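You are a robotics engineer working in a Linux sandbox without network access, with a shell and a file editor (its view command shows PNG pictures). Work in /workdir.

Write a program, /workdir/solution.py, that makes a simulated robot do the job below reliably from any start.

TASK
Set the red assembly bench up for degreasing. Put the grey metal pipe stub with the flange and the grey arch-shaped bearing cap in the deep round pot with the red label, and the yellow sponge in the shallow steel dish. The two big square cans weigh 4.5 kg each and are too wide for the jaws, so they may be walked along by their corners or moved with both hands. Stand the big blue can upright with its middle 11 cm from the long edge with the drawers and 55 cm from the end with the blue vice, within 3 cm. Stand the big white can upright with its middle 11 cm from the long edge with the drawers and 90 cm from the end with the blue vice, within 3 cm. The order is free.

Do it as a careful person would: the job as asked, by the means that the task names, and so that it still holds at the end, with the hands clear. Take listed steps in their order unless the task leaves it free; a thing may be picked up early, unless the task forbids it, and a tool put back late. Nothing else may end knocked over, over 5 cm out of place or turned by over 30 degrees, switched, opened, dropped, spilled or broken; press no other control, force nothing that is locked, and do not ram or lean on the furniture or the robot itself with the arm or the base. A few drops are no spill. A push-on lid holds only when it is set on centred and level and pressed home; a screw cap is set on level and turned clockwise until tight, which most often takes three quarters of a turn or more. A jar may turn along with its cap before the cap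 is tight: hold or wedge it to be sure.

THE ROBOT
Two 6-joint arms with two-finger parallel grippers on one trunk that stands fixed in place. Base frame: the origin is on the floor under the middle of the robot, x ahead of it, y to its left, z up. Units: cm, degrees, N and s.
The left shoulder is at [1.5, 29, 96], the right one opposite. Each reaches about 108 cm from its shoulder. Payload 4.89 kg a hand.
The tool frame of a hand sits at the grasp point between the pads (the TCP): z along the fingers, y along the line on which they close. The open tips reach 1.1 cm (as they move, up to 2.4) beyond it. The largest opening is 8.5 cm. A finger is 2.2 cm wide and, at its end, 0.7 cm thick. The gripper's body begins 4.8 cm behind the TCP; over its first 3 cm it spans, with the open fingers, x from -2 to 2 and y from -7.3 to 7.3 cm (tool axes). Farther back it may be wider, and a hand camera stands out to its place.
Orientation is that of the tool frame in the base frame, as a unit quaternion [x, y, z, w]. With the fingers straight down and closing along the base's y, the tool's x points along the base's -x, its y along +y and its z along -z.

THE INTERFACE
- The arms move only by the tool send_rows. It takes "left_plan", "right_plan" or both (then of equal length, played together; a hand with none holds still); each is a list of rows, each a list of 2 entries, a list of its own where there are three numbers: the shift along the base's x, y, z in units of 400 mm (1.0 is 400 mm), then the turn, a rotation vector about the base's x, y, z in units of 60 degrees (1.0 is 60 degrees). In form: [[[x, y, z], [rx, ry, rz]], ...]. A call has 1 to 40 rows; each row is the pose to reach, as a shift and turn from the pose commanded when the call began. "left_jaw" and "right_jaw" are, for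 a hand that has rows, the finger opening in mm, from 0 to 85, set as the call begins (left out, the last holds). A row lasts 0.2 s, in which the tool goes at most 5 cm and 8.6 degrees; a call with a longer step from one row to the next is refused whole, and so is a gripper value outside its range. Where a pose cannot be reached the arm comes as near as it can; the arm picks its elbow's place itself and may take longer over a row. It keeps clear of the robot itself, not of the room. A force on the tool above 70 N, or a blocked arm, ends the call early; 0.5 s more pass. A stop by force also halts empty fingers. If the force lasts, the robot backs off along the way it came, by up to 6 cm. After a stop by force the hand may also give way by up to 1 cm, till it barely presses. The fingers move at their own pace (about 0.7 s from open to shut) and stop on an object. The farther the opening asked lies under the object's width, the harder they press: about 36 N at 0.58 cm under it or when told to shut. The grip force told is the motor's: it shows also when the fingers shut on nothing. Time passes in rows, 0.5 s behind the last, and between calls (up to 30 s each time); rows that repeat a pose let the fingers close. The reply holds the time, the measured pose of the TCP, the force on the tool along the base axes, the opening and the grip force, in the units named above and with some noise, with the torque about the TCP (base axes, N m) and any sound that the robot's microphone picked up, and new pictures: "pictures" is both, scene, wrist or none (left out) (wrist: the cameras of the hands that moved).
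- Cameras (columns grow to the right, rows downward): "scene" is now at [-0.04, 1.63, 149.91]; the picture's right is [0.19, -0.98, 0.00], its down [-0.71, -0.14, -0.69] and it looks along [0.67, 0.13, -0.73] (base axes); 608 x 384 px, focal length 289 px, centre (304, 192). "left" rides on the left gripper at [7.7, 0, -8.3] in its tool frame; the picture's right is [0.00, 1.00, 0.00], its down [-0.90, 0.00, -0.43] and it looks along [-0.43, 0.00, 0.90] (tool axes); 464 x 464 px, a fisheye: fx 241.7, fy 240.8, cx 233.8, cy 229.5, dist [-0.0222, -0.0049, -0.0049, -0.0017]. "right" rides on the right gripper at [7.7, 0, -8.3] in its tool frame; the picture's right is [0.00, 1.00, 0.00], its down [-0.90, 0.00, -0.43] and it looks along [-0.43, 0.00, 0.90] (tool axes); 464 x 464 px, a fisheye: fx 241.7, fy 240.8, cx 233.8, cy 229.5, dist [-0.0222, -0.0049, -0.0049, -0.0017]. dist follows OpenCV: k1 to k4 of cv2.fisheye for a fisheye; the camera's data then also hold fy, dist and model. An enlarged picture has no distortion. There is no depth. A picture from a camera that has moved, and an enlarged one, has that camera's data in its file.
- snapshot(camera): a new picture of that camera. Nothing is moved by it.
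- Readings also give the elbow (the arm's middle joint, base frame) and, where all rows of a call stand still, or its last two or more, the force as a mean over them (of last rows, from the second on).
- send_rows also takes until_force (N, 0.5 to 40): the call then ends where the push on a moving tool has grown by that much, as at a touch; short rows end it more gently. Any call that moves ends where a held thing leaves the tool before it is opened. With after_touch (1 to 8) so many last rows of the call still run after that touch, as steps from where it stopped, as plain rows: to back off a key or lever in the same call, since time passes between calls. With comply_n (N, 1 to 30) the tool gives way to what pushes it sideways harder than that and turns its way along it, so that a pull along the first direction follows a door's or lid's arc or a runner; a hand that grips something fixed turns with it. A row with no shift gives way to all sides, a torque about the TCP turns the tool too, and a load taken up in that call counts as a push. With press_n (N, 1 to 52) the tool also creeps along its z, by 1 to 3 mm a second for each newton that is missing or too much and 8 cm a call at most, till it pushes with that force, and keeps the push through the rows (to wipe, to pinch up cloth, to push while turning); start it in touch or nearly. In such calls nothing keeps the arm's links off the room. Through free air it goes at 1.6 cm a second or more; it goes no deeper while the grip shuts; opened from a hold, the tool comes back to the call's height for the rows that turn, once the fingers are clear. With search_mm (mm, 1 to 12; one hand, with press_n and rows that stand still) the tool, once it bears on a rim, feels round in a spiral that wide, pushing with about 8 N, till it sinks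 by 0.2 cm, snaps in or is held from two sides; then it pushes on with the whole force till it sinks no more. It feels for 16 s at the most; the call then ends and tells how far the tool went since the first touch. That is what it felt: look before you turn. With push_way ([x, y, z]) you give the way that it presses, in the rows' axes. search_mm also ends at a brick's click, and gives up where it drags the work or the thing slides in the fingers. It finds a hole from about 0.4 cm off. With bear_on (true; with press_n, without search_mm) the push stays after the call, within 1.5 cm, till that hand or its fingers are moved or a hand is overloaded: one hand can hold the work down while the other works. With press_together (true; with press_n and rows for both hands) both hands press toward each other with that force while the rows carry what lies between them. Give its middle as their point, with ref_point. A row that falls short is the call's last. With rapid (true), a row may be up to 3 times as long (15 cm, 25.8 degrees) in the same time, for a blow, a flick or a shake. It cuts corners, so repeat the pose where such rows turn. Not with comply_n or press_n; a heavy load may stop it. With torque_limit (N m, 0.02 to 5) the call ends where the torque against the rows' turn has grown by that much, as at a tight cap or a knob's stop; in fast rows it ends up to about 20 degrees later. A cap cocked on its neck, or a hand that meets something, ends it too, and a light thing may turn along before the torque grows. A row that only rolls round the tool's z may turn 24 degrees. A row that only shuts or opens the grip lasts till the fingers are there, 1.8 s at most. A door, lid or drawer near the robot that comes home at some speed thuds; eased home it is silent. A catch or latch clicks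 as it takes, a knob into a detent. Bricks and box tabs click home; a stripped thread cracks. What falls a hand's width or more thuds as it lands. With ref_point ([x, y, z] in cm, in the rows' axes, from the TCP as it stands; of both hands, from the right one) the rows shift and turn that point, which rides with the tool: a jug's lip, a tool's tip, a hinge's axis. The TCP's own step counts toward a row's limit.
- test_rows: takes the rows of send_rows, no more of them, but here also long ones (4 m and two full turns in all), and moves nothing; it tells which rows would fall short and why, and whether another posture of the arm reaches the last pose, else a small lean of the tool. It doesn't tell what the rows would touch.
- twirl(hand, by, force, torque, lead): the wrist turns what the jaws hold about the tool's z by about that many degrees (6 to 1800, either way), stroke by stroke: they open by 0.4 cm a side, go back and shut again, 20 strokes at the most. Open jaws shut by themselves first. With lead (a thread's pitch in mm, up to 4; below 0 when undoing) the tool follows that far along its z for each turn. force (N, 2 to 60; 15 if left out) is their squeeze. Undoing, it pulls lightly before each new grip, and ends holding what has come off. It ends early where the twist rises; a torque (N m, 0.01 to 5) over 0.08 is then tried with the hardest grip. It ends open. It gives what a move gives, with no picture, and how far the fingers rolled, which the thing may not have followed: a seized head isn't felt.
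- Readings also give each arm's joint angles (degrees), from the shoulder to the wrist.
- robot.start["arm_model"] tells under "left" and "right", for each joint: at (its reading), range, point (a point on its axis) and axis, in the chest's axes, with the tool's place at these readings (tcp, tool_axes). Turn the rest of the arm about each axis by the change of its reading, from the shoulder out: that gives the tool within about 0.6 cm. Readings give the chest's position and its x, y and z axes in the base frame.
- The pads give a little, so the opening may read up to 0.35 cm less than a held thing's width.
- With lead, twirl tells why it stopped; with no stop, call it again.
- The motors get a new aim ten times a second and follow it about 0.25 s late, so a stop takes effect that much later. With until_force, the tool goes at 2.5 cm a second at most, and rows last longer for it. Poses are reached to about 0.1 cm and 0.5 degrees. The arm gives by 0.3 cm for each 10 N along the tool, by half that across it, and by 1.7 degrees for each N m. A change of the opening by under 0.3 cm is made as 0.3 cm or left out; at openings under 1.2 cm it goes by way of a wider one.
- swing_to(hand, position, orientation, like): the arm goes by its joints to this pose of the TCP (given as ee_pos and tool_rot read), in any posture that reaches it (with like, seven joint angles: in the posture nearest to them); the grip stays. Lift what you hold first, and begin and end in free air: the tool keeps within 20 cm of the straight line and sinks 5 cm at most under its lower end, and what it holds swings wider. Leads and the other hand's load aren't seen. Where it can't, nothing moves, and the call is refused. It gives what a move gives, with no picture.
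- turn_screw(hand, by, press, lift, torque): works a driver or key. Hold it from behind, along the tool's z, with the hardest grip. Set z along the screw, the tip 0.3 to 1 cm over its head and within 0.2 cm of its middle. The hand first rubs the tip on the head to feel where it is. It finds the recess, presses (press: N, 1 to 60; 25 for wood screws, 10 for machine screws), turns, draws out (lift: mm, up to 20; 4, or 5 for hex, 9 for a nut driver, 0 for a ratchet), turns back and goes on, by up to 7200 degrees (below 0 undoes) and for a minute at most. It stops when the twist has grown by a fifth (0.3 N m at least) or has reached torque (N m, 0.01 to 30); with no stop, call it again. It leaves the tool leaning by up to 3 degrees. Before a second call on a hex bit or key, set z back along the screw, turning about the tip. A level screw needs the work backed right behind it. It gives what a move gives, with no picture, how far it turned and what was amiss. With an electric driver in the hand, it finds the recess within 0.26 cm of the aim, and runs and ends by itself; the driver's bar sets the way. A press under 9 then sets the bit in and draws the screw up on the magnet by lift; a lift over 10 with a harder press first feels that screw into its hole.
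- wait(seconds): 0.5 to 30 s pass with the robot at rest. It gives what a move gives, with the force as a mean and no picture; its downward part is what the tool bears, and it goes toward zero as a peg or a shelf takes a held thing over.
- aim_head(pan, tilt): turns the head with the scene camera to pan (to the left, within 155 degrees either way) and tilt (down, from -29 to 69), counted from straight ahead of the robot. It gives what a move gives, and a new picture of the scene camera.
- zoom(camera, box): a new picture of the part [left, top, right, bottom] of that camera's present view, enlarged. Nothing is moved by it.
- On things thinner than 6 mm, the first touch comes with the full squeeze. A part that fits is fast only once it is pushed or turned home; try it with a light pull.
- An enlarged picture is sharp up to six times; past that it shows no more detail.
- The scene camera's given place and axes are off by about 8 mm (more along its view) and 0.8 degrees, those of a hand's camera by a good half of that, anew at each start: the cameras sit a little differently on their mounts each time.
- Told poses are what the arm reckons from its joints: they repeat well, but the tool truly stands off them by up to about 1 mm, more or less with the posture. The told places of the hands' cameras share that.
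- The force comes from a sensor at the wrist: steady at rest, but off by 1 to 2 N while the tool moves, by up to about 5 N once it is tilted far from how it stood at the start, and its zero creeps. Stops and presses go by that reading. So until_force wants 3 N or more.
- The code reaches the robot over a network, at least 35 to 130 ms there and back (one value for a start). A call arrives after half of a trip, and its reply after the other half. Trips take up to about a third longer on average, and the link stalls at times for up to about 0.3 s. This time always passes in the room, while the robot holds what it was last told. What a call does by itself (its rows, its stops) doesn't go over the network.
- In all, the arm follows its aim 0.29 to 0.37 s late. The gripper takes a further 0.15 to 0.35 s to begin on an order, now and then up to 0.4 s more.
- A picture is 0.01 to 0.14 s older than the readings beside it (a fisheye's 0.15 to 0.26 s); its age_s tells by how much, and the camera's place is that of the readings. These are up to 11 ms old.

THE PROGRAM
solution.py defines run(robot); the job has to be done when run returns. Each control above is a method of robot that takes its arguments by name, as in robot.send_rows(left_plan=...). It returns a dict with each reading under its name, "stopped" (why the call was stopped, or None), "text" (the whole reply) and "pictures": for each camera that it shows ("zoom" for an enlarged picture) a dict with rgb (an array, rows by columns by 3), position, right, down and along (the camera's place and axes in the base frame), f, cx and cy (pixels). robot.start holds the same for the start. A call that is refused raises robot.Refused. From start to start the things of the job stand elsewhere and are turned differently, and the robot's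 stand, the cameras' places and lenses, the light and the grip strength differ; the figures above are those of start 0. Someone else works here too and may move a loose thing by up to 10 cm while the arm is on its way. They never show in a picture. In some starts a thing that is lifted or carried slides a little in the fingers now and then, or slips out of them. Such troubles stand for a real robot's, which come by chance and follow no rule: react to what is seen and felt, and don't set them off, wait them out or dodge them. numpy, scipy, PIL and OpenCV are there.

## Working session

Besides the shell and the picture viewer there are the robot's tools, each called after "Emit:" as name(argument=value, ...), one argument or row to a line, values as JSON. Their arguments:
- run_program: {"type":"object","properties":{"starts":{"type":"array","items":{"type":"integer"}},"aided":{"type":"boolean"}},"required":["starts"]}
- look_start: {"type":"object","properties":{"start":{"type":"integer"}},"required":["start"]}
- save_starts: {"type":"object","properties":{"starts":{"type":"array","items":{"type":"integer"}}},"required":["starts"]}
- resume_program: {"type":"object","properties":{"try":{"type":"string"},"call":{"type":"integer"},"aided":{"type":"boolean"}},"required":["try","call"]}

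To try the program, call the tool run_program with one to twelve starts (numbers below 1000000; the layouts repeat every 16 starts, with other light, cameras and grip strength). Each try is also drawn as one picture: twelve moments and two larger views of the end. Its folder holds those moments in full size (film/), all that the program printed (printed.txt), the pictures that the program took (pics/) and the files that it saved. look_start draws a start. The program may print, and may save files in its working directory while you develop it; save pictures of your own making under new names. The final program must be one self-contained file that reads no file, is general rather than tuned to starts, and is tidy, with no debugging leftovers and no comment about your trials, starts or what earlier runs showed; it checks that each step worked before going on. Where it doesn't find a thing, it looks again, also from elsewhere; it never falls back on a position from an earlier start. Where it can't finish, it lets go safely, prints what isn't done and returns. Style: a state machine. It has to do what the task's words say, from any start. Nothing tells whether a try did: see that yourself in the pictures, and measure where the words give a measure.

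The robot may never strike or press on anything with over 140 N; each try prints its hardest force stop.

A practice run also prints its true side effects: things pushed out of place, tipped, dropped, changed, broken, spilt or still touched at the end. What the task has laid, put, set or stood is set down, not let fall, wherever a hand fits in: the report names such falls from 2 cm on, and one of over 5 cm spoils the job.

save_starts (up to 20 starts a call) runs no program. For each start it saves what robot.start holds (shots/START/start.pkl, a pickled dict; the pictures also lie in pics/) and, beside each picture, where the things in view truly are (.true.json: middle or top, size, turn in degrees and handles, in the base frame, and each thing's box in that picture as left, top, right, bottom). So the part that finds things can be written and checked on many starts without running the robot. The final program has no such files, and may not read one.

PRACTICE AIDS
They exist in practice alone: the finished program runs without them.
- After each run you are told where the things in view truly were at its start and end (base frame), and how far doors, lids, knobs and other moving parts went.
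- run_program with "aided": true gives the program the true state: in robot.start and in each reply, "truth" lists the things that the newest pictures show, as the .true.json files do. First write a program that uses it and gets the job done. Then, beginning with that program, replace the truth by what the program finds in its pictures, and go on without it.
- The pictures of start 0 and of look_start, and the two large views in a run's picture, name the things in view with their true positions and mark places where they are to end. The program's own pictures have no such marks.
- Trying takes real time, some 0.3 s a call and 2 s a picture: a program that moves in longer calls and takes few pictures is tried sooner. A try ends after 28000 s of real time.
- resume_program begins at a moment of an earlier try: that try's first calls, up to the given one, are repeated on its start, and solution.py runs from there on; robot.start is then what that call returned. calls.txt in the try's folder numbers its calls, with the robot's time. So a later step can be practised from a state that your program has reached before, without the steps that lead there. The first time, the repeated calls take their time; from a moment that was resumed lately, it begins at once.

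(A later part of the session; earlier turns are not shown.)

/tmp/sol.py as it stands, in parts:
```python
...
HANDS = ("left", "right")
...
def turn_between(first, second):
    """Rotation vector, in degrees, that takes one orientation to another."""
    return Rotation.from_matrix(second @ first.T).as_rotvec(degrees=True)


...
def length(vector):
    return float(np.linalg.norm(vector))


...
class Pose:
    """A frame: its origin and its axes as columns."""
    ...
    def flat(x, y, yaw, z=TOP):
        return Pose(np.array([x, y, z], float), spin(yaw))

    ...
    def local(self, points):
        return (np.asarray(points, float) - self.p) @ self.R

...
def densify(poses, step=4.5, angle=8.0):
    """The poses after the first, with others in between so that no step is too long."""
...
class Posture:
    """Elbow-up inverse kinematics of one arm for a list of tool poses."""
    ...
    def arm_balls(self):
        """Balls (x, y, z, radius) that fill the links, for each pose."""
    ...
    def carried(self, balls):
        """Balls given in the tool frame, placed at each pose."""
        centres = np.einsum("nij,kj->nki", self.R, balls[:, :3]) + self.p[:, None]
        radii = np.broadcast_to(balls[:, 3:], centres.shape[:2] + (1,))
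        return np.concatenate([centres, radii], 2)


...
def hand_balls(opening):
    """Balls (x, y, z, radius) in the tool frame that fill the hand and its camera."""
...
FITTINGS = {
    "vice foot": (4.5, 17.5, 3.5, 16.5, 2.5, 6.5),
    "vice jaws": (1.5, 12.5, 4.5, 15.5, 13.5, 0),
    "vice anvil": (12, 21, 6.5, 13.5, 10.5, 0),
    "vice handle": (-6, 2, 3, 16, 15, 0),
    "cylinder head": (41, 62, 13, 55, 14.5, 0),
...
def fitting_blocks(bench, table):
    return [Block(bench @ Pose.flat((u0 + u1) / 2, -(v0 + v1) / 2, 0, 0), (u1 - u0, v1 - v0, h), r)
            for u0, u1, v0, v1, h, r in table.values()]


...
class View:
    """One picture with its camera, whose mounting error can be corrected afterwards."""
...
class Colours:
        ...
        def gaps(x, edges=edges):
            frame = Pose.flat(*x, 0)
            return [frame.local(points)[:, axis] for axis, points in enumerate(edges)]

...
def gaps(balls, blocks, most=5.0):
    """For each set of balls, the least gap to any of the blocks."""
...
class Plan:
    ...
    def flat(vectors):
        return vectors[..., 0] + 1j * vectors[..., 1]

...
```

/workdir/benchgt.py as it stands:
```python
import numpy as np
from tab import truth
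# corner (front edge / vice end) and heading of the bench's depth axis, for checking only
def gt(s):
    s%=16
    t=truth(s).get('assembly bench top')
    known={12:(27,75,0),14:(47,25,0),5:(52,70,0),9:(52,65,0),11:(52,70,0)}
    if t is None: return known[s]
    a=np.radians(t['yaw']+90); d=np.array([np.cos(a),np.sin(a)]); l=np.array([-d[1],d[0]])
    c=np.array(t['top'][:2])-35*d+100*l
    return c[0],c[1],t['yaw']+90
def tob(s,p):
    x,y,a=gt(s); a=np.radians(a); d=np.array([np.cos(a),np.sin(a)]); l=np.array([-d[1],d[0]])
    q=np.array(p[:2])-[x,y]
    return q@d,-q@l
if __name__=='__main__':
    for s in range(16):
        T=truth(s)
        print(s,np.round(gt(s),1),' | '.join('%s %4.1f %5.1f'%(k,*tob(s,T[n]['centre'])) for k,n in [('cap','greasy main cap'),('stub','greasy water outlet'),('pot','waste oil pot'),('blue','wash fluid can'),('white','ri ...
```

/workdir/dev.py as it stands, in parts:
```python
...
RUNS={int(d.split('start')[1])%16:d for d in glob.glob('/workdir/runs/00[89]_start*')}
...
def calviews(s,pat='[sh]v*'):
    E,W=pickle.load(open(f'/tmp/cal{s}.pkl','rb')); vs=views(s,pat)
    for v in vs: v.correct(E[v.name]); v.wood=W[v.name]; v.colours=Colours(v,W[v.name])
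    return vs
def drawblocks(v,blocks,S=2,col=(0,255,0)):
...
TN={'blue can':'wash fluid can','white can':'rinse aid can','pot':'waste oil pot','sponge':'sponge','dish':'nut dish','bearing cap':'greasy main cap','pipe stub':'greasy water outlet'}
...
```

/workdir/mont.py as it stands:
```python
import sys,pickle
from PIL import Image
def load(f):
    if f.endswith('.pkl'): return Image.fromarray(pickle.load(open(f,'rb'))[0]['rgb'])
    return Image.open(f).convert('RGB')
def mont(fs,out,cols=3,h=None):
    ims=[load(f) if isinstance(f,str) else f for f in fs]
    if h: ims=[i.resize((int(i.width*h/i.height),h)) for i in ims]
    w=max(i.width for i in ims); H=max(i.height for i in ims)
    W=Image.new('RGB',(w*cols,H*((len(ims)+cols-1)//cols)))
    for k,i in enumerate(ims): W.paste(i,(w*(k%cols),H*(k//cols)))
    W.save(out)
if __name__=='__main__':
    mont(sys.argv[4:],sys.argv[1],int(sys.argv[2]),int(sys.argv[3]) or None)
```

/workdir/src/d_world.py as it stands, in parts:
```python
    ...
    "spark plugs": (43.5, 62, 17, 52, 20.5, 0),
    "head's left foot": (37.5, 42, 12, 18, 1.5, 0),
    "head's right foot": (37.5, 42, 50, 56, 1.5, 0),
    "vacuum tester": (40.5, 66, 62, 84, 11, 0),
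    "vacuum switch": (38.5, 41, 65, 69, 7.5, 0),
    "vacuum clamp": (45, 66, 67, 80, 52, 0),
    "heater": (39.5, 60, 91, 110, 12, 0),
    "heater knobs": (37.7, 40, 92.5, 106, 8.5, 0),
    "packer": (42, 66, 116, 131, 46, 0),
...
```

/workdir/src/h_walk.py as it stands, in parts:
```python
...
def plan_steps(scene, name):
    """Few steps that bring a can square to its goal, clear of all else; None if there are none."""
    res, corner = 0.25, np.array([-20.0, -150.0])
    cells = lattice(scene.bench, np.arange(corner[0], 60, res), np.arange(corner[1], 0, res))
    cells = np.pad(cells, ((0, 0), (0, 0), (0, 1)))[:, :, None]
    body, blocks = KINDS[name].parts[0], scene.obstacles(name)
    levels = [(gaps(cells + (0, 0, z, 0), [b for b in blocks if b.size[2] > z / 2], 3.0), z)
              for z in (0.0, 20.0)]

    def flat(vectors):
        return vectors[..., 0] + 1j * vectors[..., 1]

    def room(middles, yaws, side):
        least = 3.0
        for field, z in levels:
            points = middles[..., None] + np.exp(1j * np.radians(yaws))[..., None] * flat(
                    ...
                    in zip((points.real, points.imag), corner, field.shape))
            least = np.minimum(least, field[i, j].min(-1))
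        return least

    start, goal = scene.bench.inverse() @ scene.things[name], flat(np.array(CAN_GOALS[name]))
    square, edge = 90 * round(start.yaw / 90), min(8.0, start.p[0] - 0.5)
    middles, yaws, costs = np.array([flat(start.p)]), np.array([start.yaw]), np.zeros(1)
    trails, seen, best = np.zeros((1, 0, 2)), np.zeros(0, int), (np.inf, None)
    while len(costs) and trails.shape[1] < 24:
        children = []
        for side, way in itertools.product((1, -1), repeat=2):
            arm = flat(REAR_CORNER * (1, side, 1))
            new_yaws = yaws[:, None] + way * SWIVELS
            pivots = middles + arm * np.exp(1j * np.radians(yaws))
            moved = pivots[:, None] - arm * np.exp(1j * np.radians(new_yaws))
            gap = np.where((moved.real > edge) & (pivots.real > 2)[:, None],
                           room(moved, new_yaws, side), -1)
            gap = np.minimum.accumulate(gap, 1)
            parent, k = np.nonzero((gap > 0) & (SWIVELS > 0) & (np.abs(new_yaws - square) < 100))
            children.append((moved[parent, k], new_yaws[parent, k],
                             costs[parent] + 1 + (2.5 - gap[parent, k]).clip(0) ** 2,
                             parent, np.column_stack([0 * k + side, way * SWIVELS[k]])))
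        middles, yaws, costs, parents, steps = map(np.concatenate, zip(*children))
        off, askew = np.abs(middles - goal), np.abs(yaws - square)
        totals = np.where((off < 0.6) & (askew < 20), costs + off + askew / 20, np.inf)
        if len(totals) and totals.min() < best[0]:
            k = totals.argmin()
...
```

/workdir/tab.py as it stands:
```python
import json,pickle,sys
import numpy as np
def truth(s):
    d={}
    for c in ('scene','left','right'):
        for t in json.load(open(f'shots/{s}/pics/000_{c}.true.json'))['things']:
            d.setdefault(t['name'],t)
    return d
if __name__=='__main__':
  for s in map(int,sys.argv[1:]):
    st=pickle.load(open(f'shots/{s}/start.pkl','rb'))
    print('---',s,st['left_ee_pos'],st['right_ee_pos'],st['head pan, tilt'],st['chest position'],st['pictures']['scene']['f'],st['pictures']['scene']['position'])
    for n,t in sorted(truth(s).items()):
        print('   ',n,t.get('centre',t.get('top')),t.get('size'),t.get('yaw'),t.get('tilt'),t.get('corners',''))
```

```bash
cd /workdir && python3 p1.py 1 2 5 6 8 9 10 11 12 13 14 | grep -e "^--" -e "blue" -e white
```

```text
-- 1 True
   blue  l yaw  -0 tilt 10 L-30 R+30 R+30 R+18 L-18 L-30 off 0.3 yaw 0 1.6s
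   white r yaw  -0 tilt 10 R+30 L-30 R+30 L-30 R+6 off 0.4 yaw 6 1.6s
-- 2 False
   blue  l yaw  -0 tilt 10 L-30 L-30 R+30 L-30 R+30 L-6 R+30 off 0.1 yaw -6 1.6s
   white can: NO PLAN
   white can: NO PLAN
   white can: NO PLAN
   white can: NO PLAN
-- 5 True
   blue  l yaw  -0 tilt 10 L-30 L-30 L-30 R+30 R+30 L-18 R+30 off 0.2 yaw -18 1.7s
   white r yaw  -0 tilt 10 L-24 R+30 L-24 R+30 L-18 R+6 off 0.1 yaw 0 1.5s
-- 6 True
   blue  r yaw -45 tilt 10 L-30 L-30 R+30 L-24 R+30 L-18 R+30 off 0.3 yaw -12 1.6s
   white r yaw -45 tilt 10 R+30 L-18 R+30 L-30 L-24 R+24 L-24 R+30 off 0.4 yaw 18 1.7s
-- 8 True
   blue  l yaw  -0 tilt 10 L-24 L-24 R+30 L-18 R+24 off 0.3 yaw -12 1.5s
   white r yaw  30 tilt 10 L-30 R+30 R+30 L-18 L-30 R+30 off 0.4 yaw 12 1.6s
-- 9 True
   blue  l yaw  -0 tilt 10 L-24 L-24 R+24 L-30 R+30 R+18 off 0.4 yaw -6 1.6s
   white r yaw  -0 tilt 10 L-30 L-30 R+30 R+30 off 0.6 yaw 0 1.5s
-- 10 True
   blue  l yaw  -0 tilt 10 L-24 L-24 R+30 L-30 R+30 L-18 R+30 off 0.3 yaw -6 1.6s
   white r yaw  -0 tilt 10 R+30 R+30 L-30 R+24 L-30 L-30 R+24 L-18 off 0.2 yaw 0 1.7s
-- 11 True
   blue  l yaw  -0 tilt 10 L-30 R+30 L-24 L-24 R+30 L-30 R+30 off 0.6 yaw -18 1.6s
   white r yaw  -0 tilt 10 L-30 L-18 R+24 L-24 R+30 R+18 off 0.3 yaw 0 1.6s
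-- 12 False
   blue can: NO PLAN
   white r yaw  -0 tilt 10 R+30 R+18 L-30 L-18 off 0.3 yaw 0 1.6s
   blue can: NO PLAN
   blue can: NO PLAN
   blue can: NO PLAN
-- 13 True
   blue  l yaw  -0 tilt 10 R+30 R+24 R+30 L-30 L-30 L-24 off 0.4 yaw 0 1.7s
   white r yaw  -0 tilt 10 R+30 R+30 L-24 L-24 R+6 off 0.5 yaw 18 1.6s
-- 14 False
   blue  r yaw  -0 tilt 10 R-24 L-24 L-24 R+30 R+24 off 0.5 yaw -18 1.6s
   white can: NO PLAN
   white can: NO PLAN
   white can: NO PLAN
   white can: NO PLAN
```

```bash
cd /workdir && cat > t6.py <<'E'
from dev import *
seen={}
for s in range(16):
    for f in glob.glob(RUNS[s]+'/*.pkl'):
        p,t,r=pickle.load(open(f,'rb'))
        for x in t or []: seen.setdefault(x['name'],{})[s]=x
for n,d in seen.items():
    if n in TN.values(): continue
    for s,x in list(d.items())[:3]:
        B=Pose.flat(*gt(s)); c=x.get('centre',x.get('top'))
        print(n,s,B.local(c) if c else None,{k:v for k,v in x.items() if k not in('name','centre','top','box')})
fs=[]
for s,k in ((2,'white'),(12,'blue'),(14,'white'),(0,'sponge')):
    v=calviews(s,'hv_'+k)[0]; B=Pose.flat(*gt(s)); T=truth(s)
    fs.append(drawblocks(v,fitting_blocks(B,FITTINGS),S=2))
mont(fs,'/tmp/m.png',2,700)
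E
python3 t6.py
```

```text
assembly bench top 0 [  35. -100.    0.] {'size': [196.0, 66.0], 'yaw': -90.0}
assembly bench top 1 [  35. -100.    0.] {'size': [196.0, 66.0], 'yaw': -90.0}
assembly bench top 2 [  35. -100.    0.] {'size': [196.0, 66.0], 'yaw': -90.0}
heater setting dial 0 [ 38.8 -95.    5.8] {'handles': [[84.9, -20.0, 93.8]], 'moves': 'turns', 'axis': [1.0, 0.0, 0.0], 'pivot': [87.0, -20.0, 93.8], 'now': 0.0, 'shut_open': [0.0, 120.0]}
heater setting dial 1 [ 38.8 -95.    5.8] {'handles': [[89.9, -20.0, 93.8]], 'moves': 'turns', 'axis': [1.0, 0.0, 0.0], 'pivot': [92.0, -20.0, 93.8], 'now': 0.0, 'shut_open': [0.0, 120.0]}
heater setting dial 2 [ 38.8 -95.    5.8] {'handles': [[89.9, -20.0, 93.8]], 'moves': 'turns', 'axis': [1.0, 0.0, 0.0], 'pivot': [92.0, -20.0, 93.8], 'now': 0.0, 'shut_open': [0.0, 120.0]}
heater start key 0 [  39.4 -104.5    5.6] {'handles': [[85.8, -29.5, 93.6]], 'moves': 'slides', 'axis': [1.0, 0.0, 0.0], 'now': -0.0, 'shut_open': [0.0, 0.4]}
heater start key 1 [  39.4 -104.5    5.6] {'handles': [[90.8, -29.5, 93.6]], 'moves': 'slides', 'axis': [1.0, 0.0, 0.0], 'now': -0.0, 'shut_open': [0.0, 0.4]}
heater start key 2 [  39.3 -104.5    5.6] {'handles': [[90.8, -29.5, 93.6]], 'moves': 'slides', 'axis': [1.0, 0.0, 0.0], 'now': -0.0, 'shut_open': [0.0, 0.4]}
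vacuum tester clamp 0 [ 50.  -73.   31.6] {'moves': 'slides', 'axis': [0.0, 0.0, -1.0], 'now': 0.0, 'shut_open': [0.0, 7.1]}
vacuum tester clamp 1 [ 50.  -73.   31.6] {'moves': 'slides', 'axis': [0.0, 0.0, -1.0], 'now': 0.0, 'shut_open': [0.0, 7.1]}
vacuum tester clamp 2 [ 50.  -73.   31.6] {'moves': 'slides', 'axis': [0.0, 0.0, -1.0], 'now': 0.0, 'shut_open': [0.0, 7.1]}
sprung blanking pad 0 [ 50.  -73.   23.9] {'moves': 'slides', 'axis': [0.0, 0.0, 1.0], 'now': -0.0, 'shut_open': [0.0, 0.9]}
sprung blanking pad 1 [ 50.  -73.   23.9] {'moves': 'slides', 'axis': [0.0, 0.0, 1.0], 'now': -0.0, 'shut_open': [0.0, 0.9]}
sprung blanking pad 2 [ 50.  -73.   23.9] {'moves': 'slides', 'axis': [0.0, 0.0, 1.0], 'now': -0.0, 'shut_open': [0.0, 0.9]}
blanking clamp lever 0 [ 50.5 -77.1  40.2] {'handles': [[96.2, -2.3, 131.0]], 'moves': 'turns', 'axis': [0.0, -1.0, 0.0], 'pivot': [100.0, -0.3, 122.8], 'now': 0.0, 'shut_open': [0.0, 90.0]}
blanking clamp lever 1 [ 50.5 -77.1  40.2] {'handles': [[101.2, -2.3, 131.0]], 'moves': 'turns', 'axis': [0.0, -1.0, 0.0], 'pivot': [105.0, -0.3, 122.8], 'now': 0.0, 'shut_open': [0.0, 90.0]}
blanking clamp lever 2 [ 50.5 -77.2  40.2] {'handles': [[101.2, -2.3, 131.0]], 'moves': 'turns', 'axis': [0.0, -1.0, 0.0], 'pivot': [105.0, -0.3, 122.8], 'now': 0.0, 'shut_open': [0.0, 90.0]}
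dry bearing 0 [  32.  -113.5    0.7] {'size': [5.2, 5.2, 1.5], 'yaw': -90.0, 'tilt': 0, 'foot_top_z': [88.0, 89.5]}
dry bearing 1 [  32.  -127.7    0.7] {'size': [5.2, 5.2, 1.5], 'yaw': -90.0, 'tilt': 0, 'foot_top_z': [88.0, 89.5]}
dry bearing 2 [  32.  -120.4    0.7] {'size': [5.2, 5.2, 1.5], 'yaw': -90.0, 'tilt': 0, 'foot_top_z': [88.0, 89.5]}
torque zero key 0 [  15.5 -127.     6.9] {'handles': [[62.5, -52.0, 95.4]], 'moves': 'slides', 'axis': [0.0, 0.0, -1.0], 'now': -0.0, 'shut_open': [0.0, 0.4]}
torque zero key 1 [  15.5 -127.     6.9] {'handles': [[67.5, -52.0, 95.4]], 'moves': 'slides', 'axis': [0.0, 0.0, -1.0], 'now': -0.0, 'shut_open': [0.0, 0.4]}
torque zero key 2 [  15.5 -127.     6.9] {'handles': [[67.5, -52.0, 95.4]], 'moves': 'slides', 'axis': [0.0, 0.0, -1.0], 'now': -0.0, 'shut_open': [0.0, 0.4]}
head spark plug 0 [ 45.  -47.   16.9] {'size': [1.6, 1.9, 6.0], 'yaw': -90.0, 'tilt': 0, 'foot_top_z': [101.9, 107.9]}
head spark plug 1 [ 45.  -34.   16.9] {'size': [1.6, 1.9, 6.0], 'yaw': -90.0, 'tilt': 0, 'foot_top_z': [101.9, 107.9]}
head spark plug 2 [ 45.  -47.   16.9] {'size': [1.6, 1.9, 6.0], 'yaw': -90.0, 'tilt': 0, 'foot_top_z': [101.9, 107.9]}
blue vice jaw 0 [  5.4 -10.    7.9] {'moves': 'slides', 'axis': [-1.0, 0.0, 0.0], 'now': 1.2, 'shut_open': [0.0, 8.0]}
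blue vice jaw 1 [  5.4 -10.    7.9] {'moves': 'slides', 'axis': [-1.0, 0.0, 0.0], 'now': 1.2, 'shut_open': [0.0, 8.0]}
blue vice jaw 2 [  5.4 -10.    7.9] {'moves': 'slides', 'axis': [-1.0, 0.0, 0.0], 'now': 1.2, 'shut_open': [0.0, 8.0]}
cam cap nut 0 [ 54.5 -28.5  17.5] {'size': [2.0, 2.3, 2.0], 'yaw': -90.0, 'tilt': 0, 'foot_top_z': [104.5, 106.5]}
cam cap nut 1 [ 54.5 -39.5  17.5] {'size': [2.0, 2.3, 2.0], 'yaw': -90.0, 'tilt': 0, 'foot_top_z': [104.5, 106.5]}
cam cap nut 2 [ 54.5 -50.   17.5] {'size': [2.0, 2.3, 2.0], 'yaw': -90.0, 'tilt': 0, 'foot_top_z': [104.5, 106.5]}
blue vice screw 0 [ -3.3 -11.5   8.1] {'handles': [[43.4, 59.4, 101.7]], 'moves': 'turns', 'axis': [-1.0, 0.0, 0.0], 'pivot': [45.8, 65.0, 94.0], 'now': 864.0, 'shut_open': [0.0, 5760.0]}
blue vice screw 1 [ -3.3 -11.5   8.1] {'handles': [[48.4, 59.4, 101.7]], 'moves': 'turns', 'axis': [-1.0, 0.0, 0.0], 'pivot': [50.8, 65.0, 94.0], 'now': 864.0, 'shut_open': [0.0, 5760.0]}
blue vice screw 2 [ -3.2 -11.5   8.1] {'handles': [[48.4, 59.4, 101.7]], 'moves': 'turns', 'axis': [-1.0, 0.0, 0.0], 'pivot': [50.8, 65.0, 94.0], 'now': 864.0, 'shut_open': [0.0, 5760.0]}
vacuum pump switch 0 [ 39.8 -67.    5.3] {'handles': [[85.9, 8.0, 93.3]], 'moves': 'turns', 'axis': [1.0, 0.0, 0.0], 'pivot': [88.0, 8.0, 93.3], 'now': 0.0, 'shut_open': [0.0, 90.0]}
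vacuum pump switch 1 [ 39.8 -67.    5.3] {'handles': [[90.9, 8.0, 93.3]], 'moves': 'turns', 'axis': [1.0, 0.0, 0.0], 'pivot': [93.0, 8.0, 93.3], 'now': 0.0, 'shut_open': [0.0, 90.0]}
vacuum pump switch 4 [ 39.74 -66.98   5.3 ] {'handles': [[62.8, -65.7, 93.3]], 'moves': 'turns', 'axis': [0.71, -0.71, 0.0], 'pivot': [64.3, -67.2, 93.3], 'now': 0.0, 'shut_open': [0.0, 90.0]}
bearing packer cone 0 [  50.  -124.    18.6] {'moves': 'slides', 'axis': [0.0, 0.0, -1.0], 'now': -0.0, 'shut_open': [0.0, 6.2]}
bearing packer cone 1 [  50.  -124.    18.6] {'moves': 'slides', 'axis': [0.0, 0.0, -1.0], 'now': -0.0, 'shut_open': [0.0, 6.2]}
bearing packer cone 2 [  50.  -124.    18.6] {'moves': 'slides', 'axis': [0.0, 0.0, -1.0], 'now': -0.0, 'shut_open': [0.0, 6.2]}
packer lever 0 [  48.4 -128.1   34.4] {'handles': [[92.8, -53.3, 127.9]], 'moves': 'turns', 'axis': [0.0, -1.0, 0.0], 'pivot': [100.0, -51.3, 112.5], 'now': -0.0, 'shut_open': [0.0, 80.0]}
packer lever 1 [  48.4 -128.1   34.4] {'handles': [[97.8, -53.3, 127.9]], 'moves': 'turns', 'axis': [0.0, -1.0, 0.0], 'pivot': [105.0, -51.3, 112.5], 'now': -0.0, 'shut_open': [0.0, 80.0]}
packer lever 2 [  48.4 -128.2   34.4] {'handles': [[97.8, -53.3, 127.9]], 'moves': 'turns', 'axis': [0.0, -1.0, 0.0], 'pivot': [105.0, -51.3, 112.5], 'now': -0.0, 'shut_open': [0.0, 80.0]}
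exhaust blanking plate 0 [  30.  -137.5    0.8] {'size': [17.0, 10.0, 1.6], 'yaw': -90.0, 'tilt': 0, 'foot_top_z': [88.0, 89.6]}
exhaust blanking plate 3 [  30.  -136.9    0.8] {'size': [17.0, 10.0, 1.6], 'yaw': -90.0, 'tilt': 0, 'foot_top_z': [88.0, 89.6]}
exhaust blanking plate 5 [  27.8 -142.     0.8] {'size': [17.0, 10.0, 1.6], 'yaw': -90.0, 'tilt': 0, 'foot_top_z': [88.0, 89.6]}
bolts drawer 2 [ 21.6 -33.  -11.1] {'handles': [[50.2, 37.5, 78.8]], 'moves': 'slides', 'axis': [-1.0, 0.0, 0.0], 'now': 0.0, 'shut_open': [0.0, 45.9]}
bolts drawer 3 [ 21.6 -33.  -11.1] {'handles': [[55.2, 32.5, 78.8]], 'moves': 'slides', 'axis': [-1.0, 0.0, 0.0], 'now': 0.0, 'shut_open': [0.0, 45.9]}
bolts drawer 4 [ 21.64 -33.04 -11.1 ] {'handles': [[54.9, -16.1, 78.8]], 'moves': 'slides', 'axis': [-0.71, 0.71, 0.0], 'now': 0.0, 'shut_open': [0.0, 45.9]}
crane hook 3 [35.  25.1 17.4] {'moves': 'turns', 'axis': [-1.0, 0.0, 0.0], 'pivot': [92.0, 95.0, 125.8], 'now': 15.0, 'shut_open': [-60.0, 60.0]}
gauge needle 4 [ 59.61 -72.    17.5 ] {'moves': 'turns', 'axis': [0.71, -0.71, 0.0], 'pivot': [73.5, -84.9, 106.5], 'now': -0.0, 'shut_open': [0.0, 270.0]}
gauge needle 6 [ 59.68 -71.93  17.5 ] {'moves': 'turns', 'axis': [0.71, -0.71, 0.0], 'pivot': [80.6, -84.9, 106.5], 'now': -0.0, 'shut_open': [0.0, 270.0]}
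torque wrench 9 [  12.  -152.5    8.2] {'handles': [[64.0, -98.0, 96.2]], 'moves': 'turns', 'axis': [0.0, 0.0, -1.0], 'pivot': [64.0, -68.5, 96.0], 'now': -0.0, 'shut_open': [0.0, 17.0]}
torque wrench 11 [  12.  -152.5    8.2] {'handles': [[64.0, -93.0, 96.2]], 'moves': 'turns', 'axis': [0.0, 0.0, -1.0], 'pivot': [64.0, -63.5, 96.0], 'now': -0.0, 'shut_open': [0.0, 17.0]}
torque wrench 15 [  12.  -152.4    8.2] {'handles': [[69.0, -68.0, 96.2]], 'moves': 'turns', 'axis': [0.0, 0.0, -1.0], 'pivot': [69.0, -38.5, 96.0], 'now': -0.0, 'shut_open': [0.0, 17.0]}
```

View /tmp/m.png

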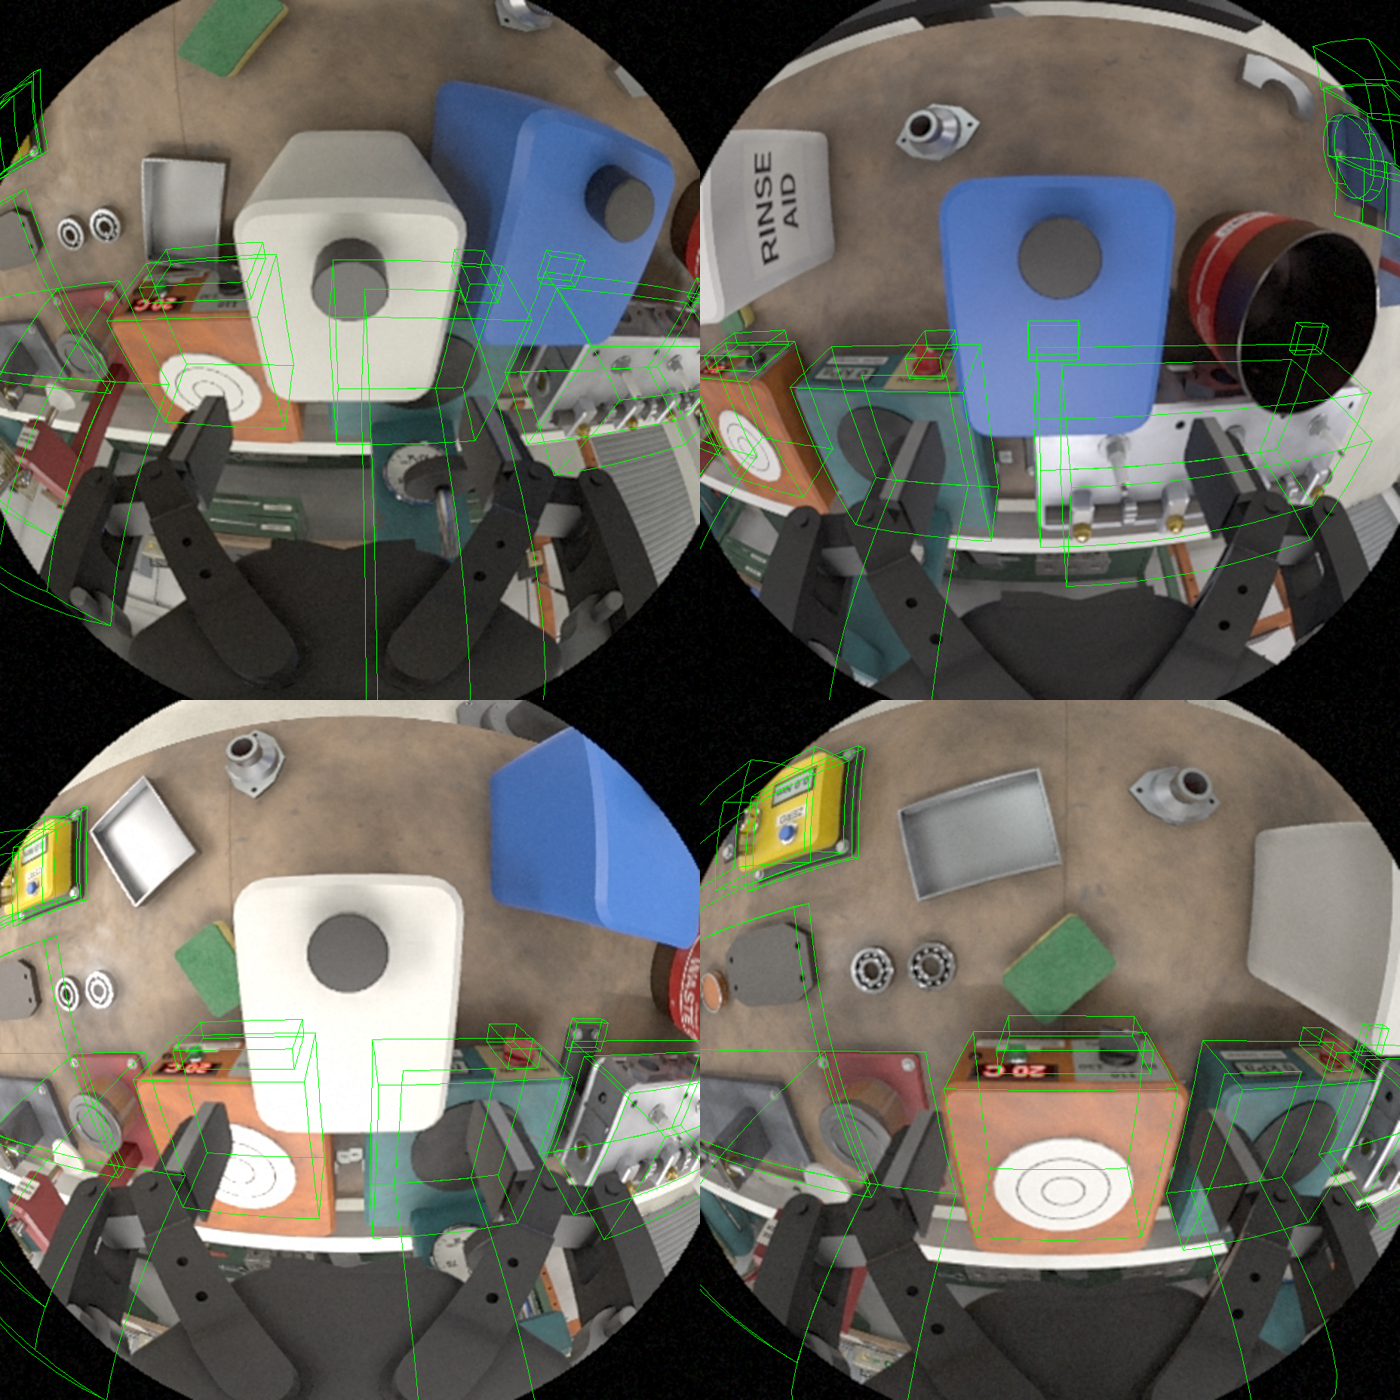

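```bash
cd /workdir && python3 - <<'E'
p='src/d_world.py'; s=open(p).read()
s=s.replace('"vacuum tester": (40.5, 66, 62, 84, 11, 0)','"vacuum tester": (41, 66, 62.5, 83.5, 11, 0)')
s=s.replace('"heater": (39.5, 60, 91, 110, 12, 0)','"heater": (40, 60, 91, 109.5, 12, 0)')
s=s.replace('''    "heater knobs": (37.7, 40, 92.5, 106, 8.5, 0),''','''    "heater dial": (37.6, 40, 92.8, 97.2, 8, 0),
    "heater key": (38.3, 40, 102.8, 106.2, 7.5, 0),''')
s=s.replace("(37.5, 42, 12, 18","(38, 42, 12, 18").replace("(37.5, 42, 50, 56","(38, 42, 50, 56")
open(p,'w').write(s)
p='src/h_walk.py'; s=open(p).read()
s=s.replace('''    levels = [(gaps(cells + (0, 0, z, 0), [b for b in blocks if b.size[2] > z / 2], 3.0), z)
              for z in (0.0, 20.0)]''','''    levels = [(gaps(cells, [block for block in blocks if block.size[2] > low], 3.0), high)
              for low, high in ((0, 0), (3, 11), (15, 20))]''')
s=s.replace('''    while len(costs) and trails.shape[1] < 24:
        children = []''','''    wedged = min(0, max(room(middles, yaws, side)[0] for side in (1, -1)) - 0.5)
    while len(costs) and trails.shape[1] < 24:
        children, least = [], wedged if trails.shape[1] < 3 else 0''')
s=s.replace("room(moved, new_yaws, side), -1)","room(moved, new_yaws, side), -9)").replace("np.nonzero((gap > 0)","np.nonzero((gap > least)")
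open(p,'w').write(s)
E
python3 p1.py 2 12 14 | grep -e "^--" -e "blue" -e white
cat > src/i_body.py <<'E'


# ---------------------------------------------------------------- driving the robot

class Setback(Exception):
    """A step that did not turn out as planned."""


class Body:
    """The robot's arms and cameras, and its newest readings."""

    def __init__(self, robot):
        self.robot, self.reading = robot, robot.start

    def pose(self, hand):
        return Pose(np.array(self.reading[f"{hand}_ee_pos"], float),
                    Rotation.from_quat(self.reading[f"{hand}_tool_rot"]).as_matrix())

    def width(self, hand):
        return self.reading[f"{hand}_gripper_width"]

    def squeeze(self, hand):
        return self.reading[f"{hand}_grasp_force"]

    def force(self, hand):
        return np.array(self.reading[f"{hand}_contact_force"], float)

    def move(self, hand, poses, step=4.5, guard=None, opening=None, origin=None):
        """Run the tool through the poses; tells whether it got through without a stop.

        origin is the pose last commanded, for where a load holds the tool off it."""
        origin = origin or self.pose(hand)
        poses = densify([origin, *poses], step, 7.5)
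        options = {"until_force": guard} if guard else {}
        if opening is not None:
            options[f"{hand}_jaw"] = 10 * opening
        while poses:
            turns = (turn_between(origin.R, pose.R) for pose in poses[:40])
            turns = itertools.takewhile(lambda vector: length(vector) < 90, turns)
            rows = [[((pose.p - origin.p) / 40).tolist(), (vector / 60).tolist()]
                    for pose, vector in zip(poses, turns)]
            self.reading = self.robot.send_rows(**{f"{hand}_plan": rows}, **options)
            if self.reading["stopped"]:
                return False
            origin, poses = poses[len(rows) - 1], poses[len(rows):]
        return True

    def jaws(self, hand, opening):
        self.move(hand, [self.pose(hand)] * 3, opening=opening)

    def views(self, pictures):
        balls = []
        for hand in HANDS:
            posture = Posture(hand, [self.pose(hand)])
            balls += [posture.arm_balls()[0], posture.carried(hand_balls(self.width(hand)))[0]]
        return [View(name, picture, np.vstack(balls)) for name, picture in pictures.items()]

    def snapshot(self, hand):
        return self.views(self.robot.snapshot(camera=hand)["pictures"])[0]

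    def look_round(self, pan):
        self.reading = self.robot.aim_head(pan=pan, tilt=45)
        return self.views(self.reading["pictures"])[0]
E
grep -n "" runs/007_start0/calls.txt | head -20; python3 - <<'E'
import pickle
p,t,r=pickle.load(open('/workdir/runs/008_start0/hv_cap.pkl','rb'))
print(r.keys()); print({k:v for k,v in p.items() if k!='rgb'})
E
```

```text
-- 2 True
   blue  l yaw  -0 tilt 10 L-30 L-30 R+30 L-30 R+30 L-6 R+30 off 0.1 yaw -6 2.0s
   white r yaw  -0 tilt 10 R+18 L-30 R+30 L-24 R+30 R+12 L-24 R+30 L-24 off 0.1 yaw 18 2.1s
-- 12 True
   blue  l yaw  -0 tilt 10 L-30 R+30 R+30 L-24 R+30 L-30 L-6 off 0.5 yaw 0 2.0s
   white r yaw  -0 tilt 10 R+30 R+18 L-30 L-18 off 0.3 yaw 0 1.8s
-- 14 True
   blue  r yaw  -0 tilt 10 R-24 L-24 L-24 R+30 R+24 off 0.5 yaw -18 1.9s
   white r yaw  -0 tilt 10 L-30 R+30 R+30 L-30 R+30 L-30 R+12 off 0.1 yaw 12 2.2s
1:1 1.8 s send_rows
2:2 5.0 s send_rows
3:3 7.7 s send_rows
4:4 11.6 s send_rows
5:5 12.7 s wait
6:6 13.7 s send_rows
7:7 16.9 s send_rows
8:8 24.9 s send_rows
9:9 25.9 s wait
10:10 27.1 s send_rows
11:11 29.7 s send_rows
12:12 37.7 s send_rows
13:13 38.8 s wait
14:14 40.1 s send_rows
15:15 46.4 s send_rows
16:16 48.7 s send_rows
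17:17 52.0 s send_rows
18:18 53.1 s wait
19:19 54.1 s send_rows
20:20 57.3 s send_rows
dict_keys(['stopped', 'time', 'left_ee_pos', 'left_tool_rot', 'left_contact_force', 'left_wrist_torque', 'left_gripper_width', 'left_grasp_force', 'left_joint angles', 'left_elbow', 'right_ee_pos', 'right_tool_rot', 'right_contact_force', 'right_wrist_torque', 'right_gripper_width', 'right_grasp_force', 'right_joint angles', 'right_elbow', "left joints allow a turn about the tool's z of", 'chest position', 'chest axes', 'head pan, tilt', 'truth'])
{'position': array([ 43.65,  22.23, 124.32]), 'right': array([-0.0025,  1.    , -0.0013]), 'down': array([0.9035, 0.0028, 0.4287]), 'along': array([ 4.287e-01, -1.000e-04, -9.035e-01]), 'f': 241.7, 'cx': 233.8, 'cy': 229.5, 'fy': 240.8, 'dist': array([-0.0222, -0.0049, -0.0049, -0.0017]), 'model': 'fisheye', 'age_s': 0.173}
```

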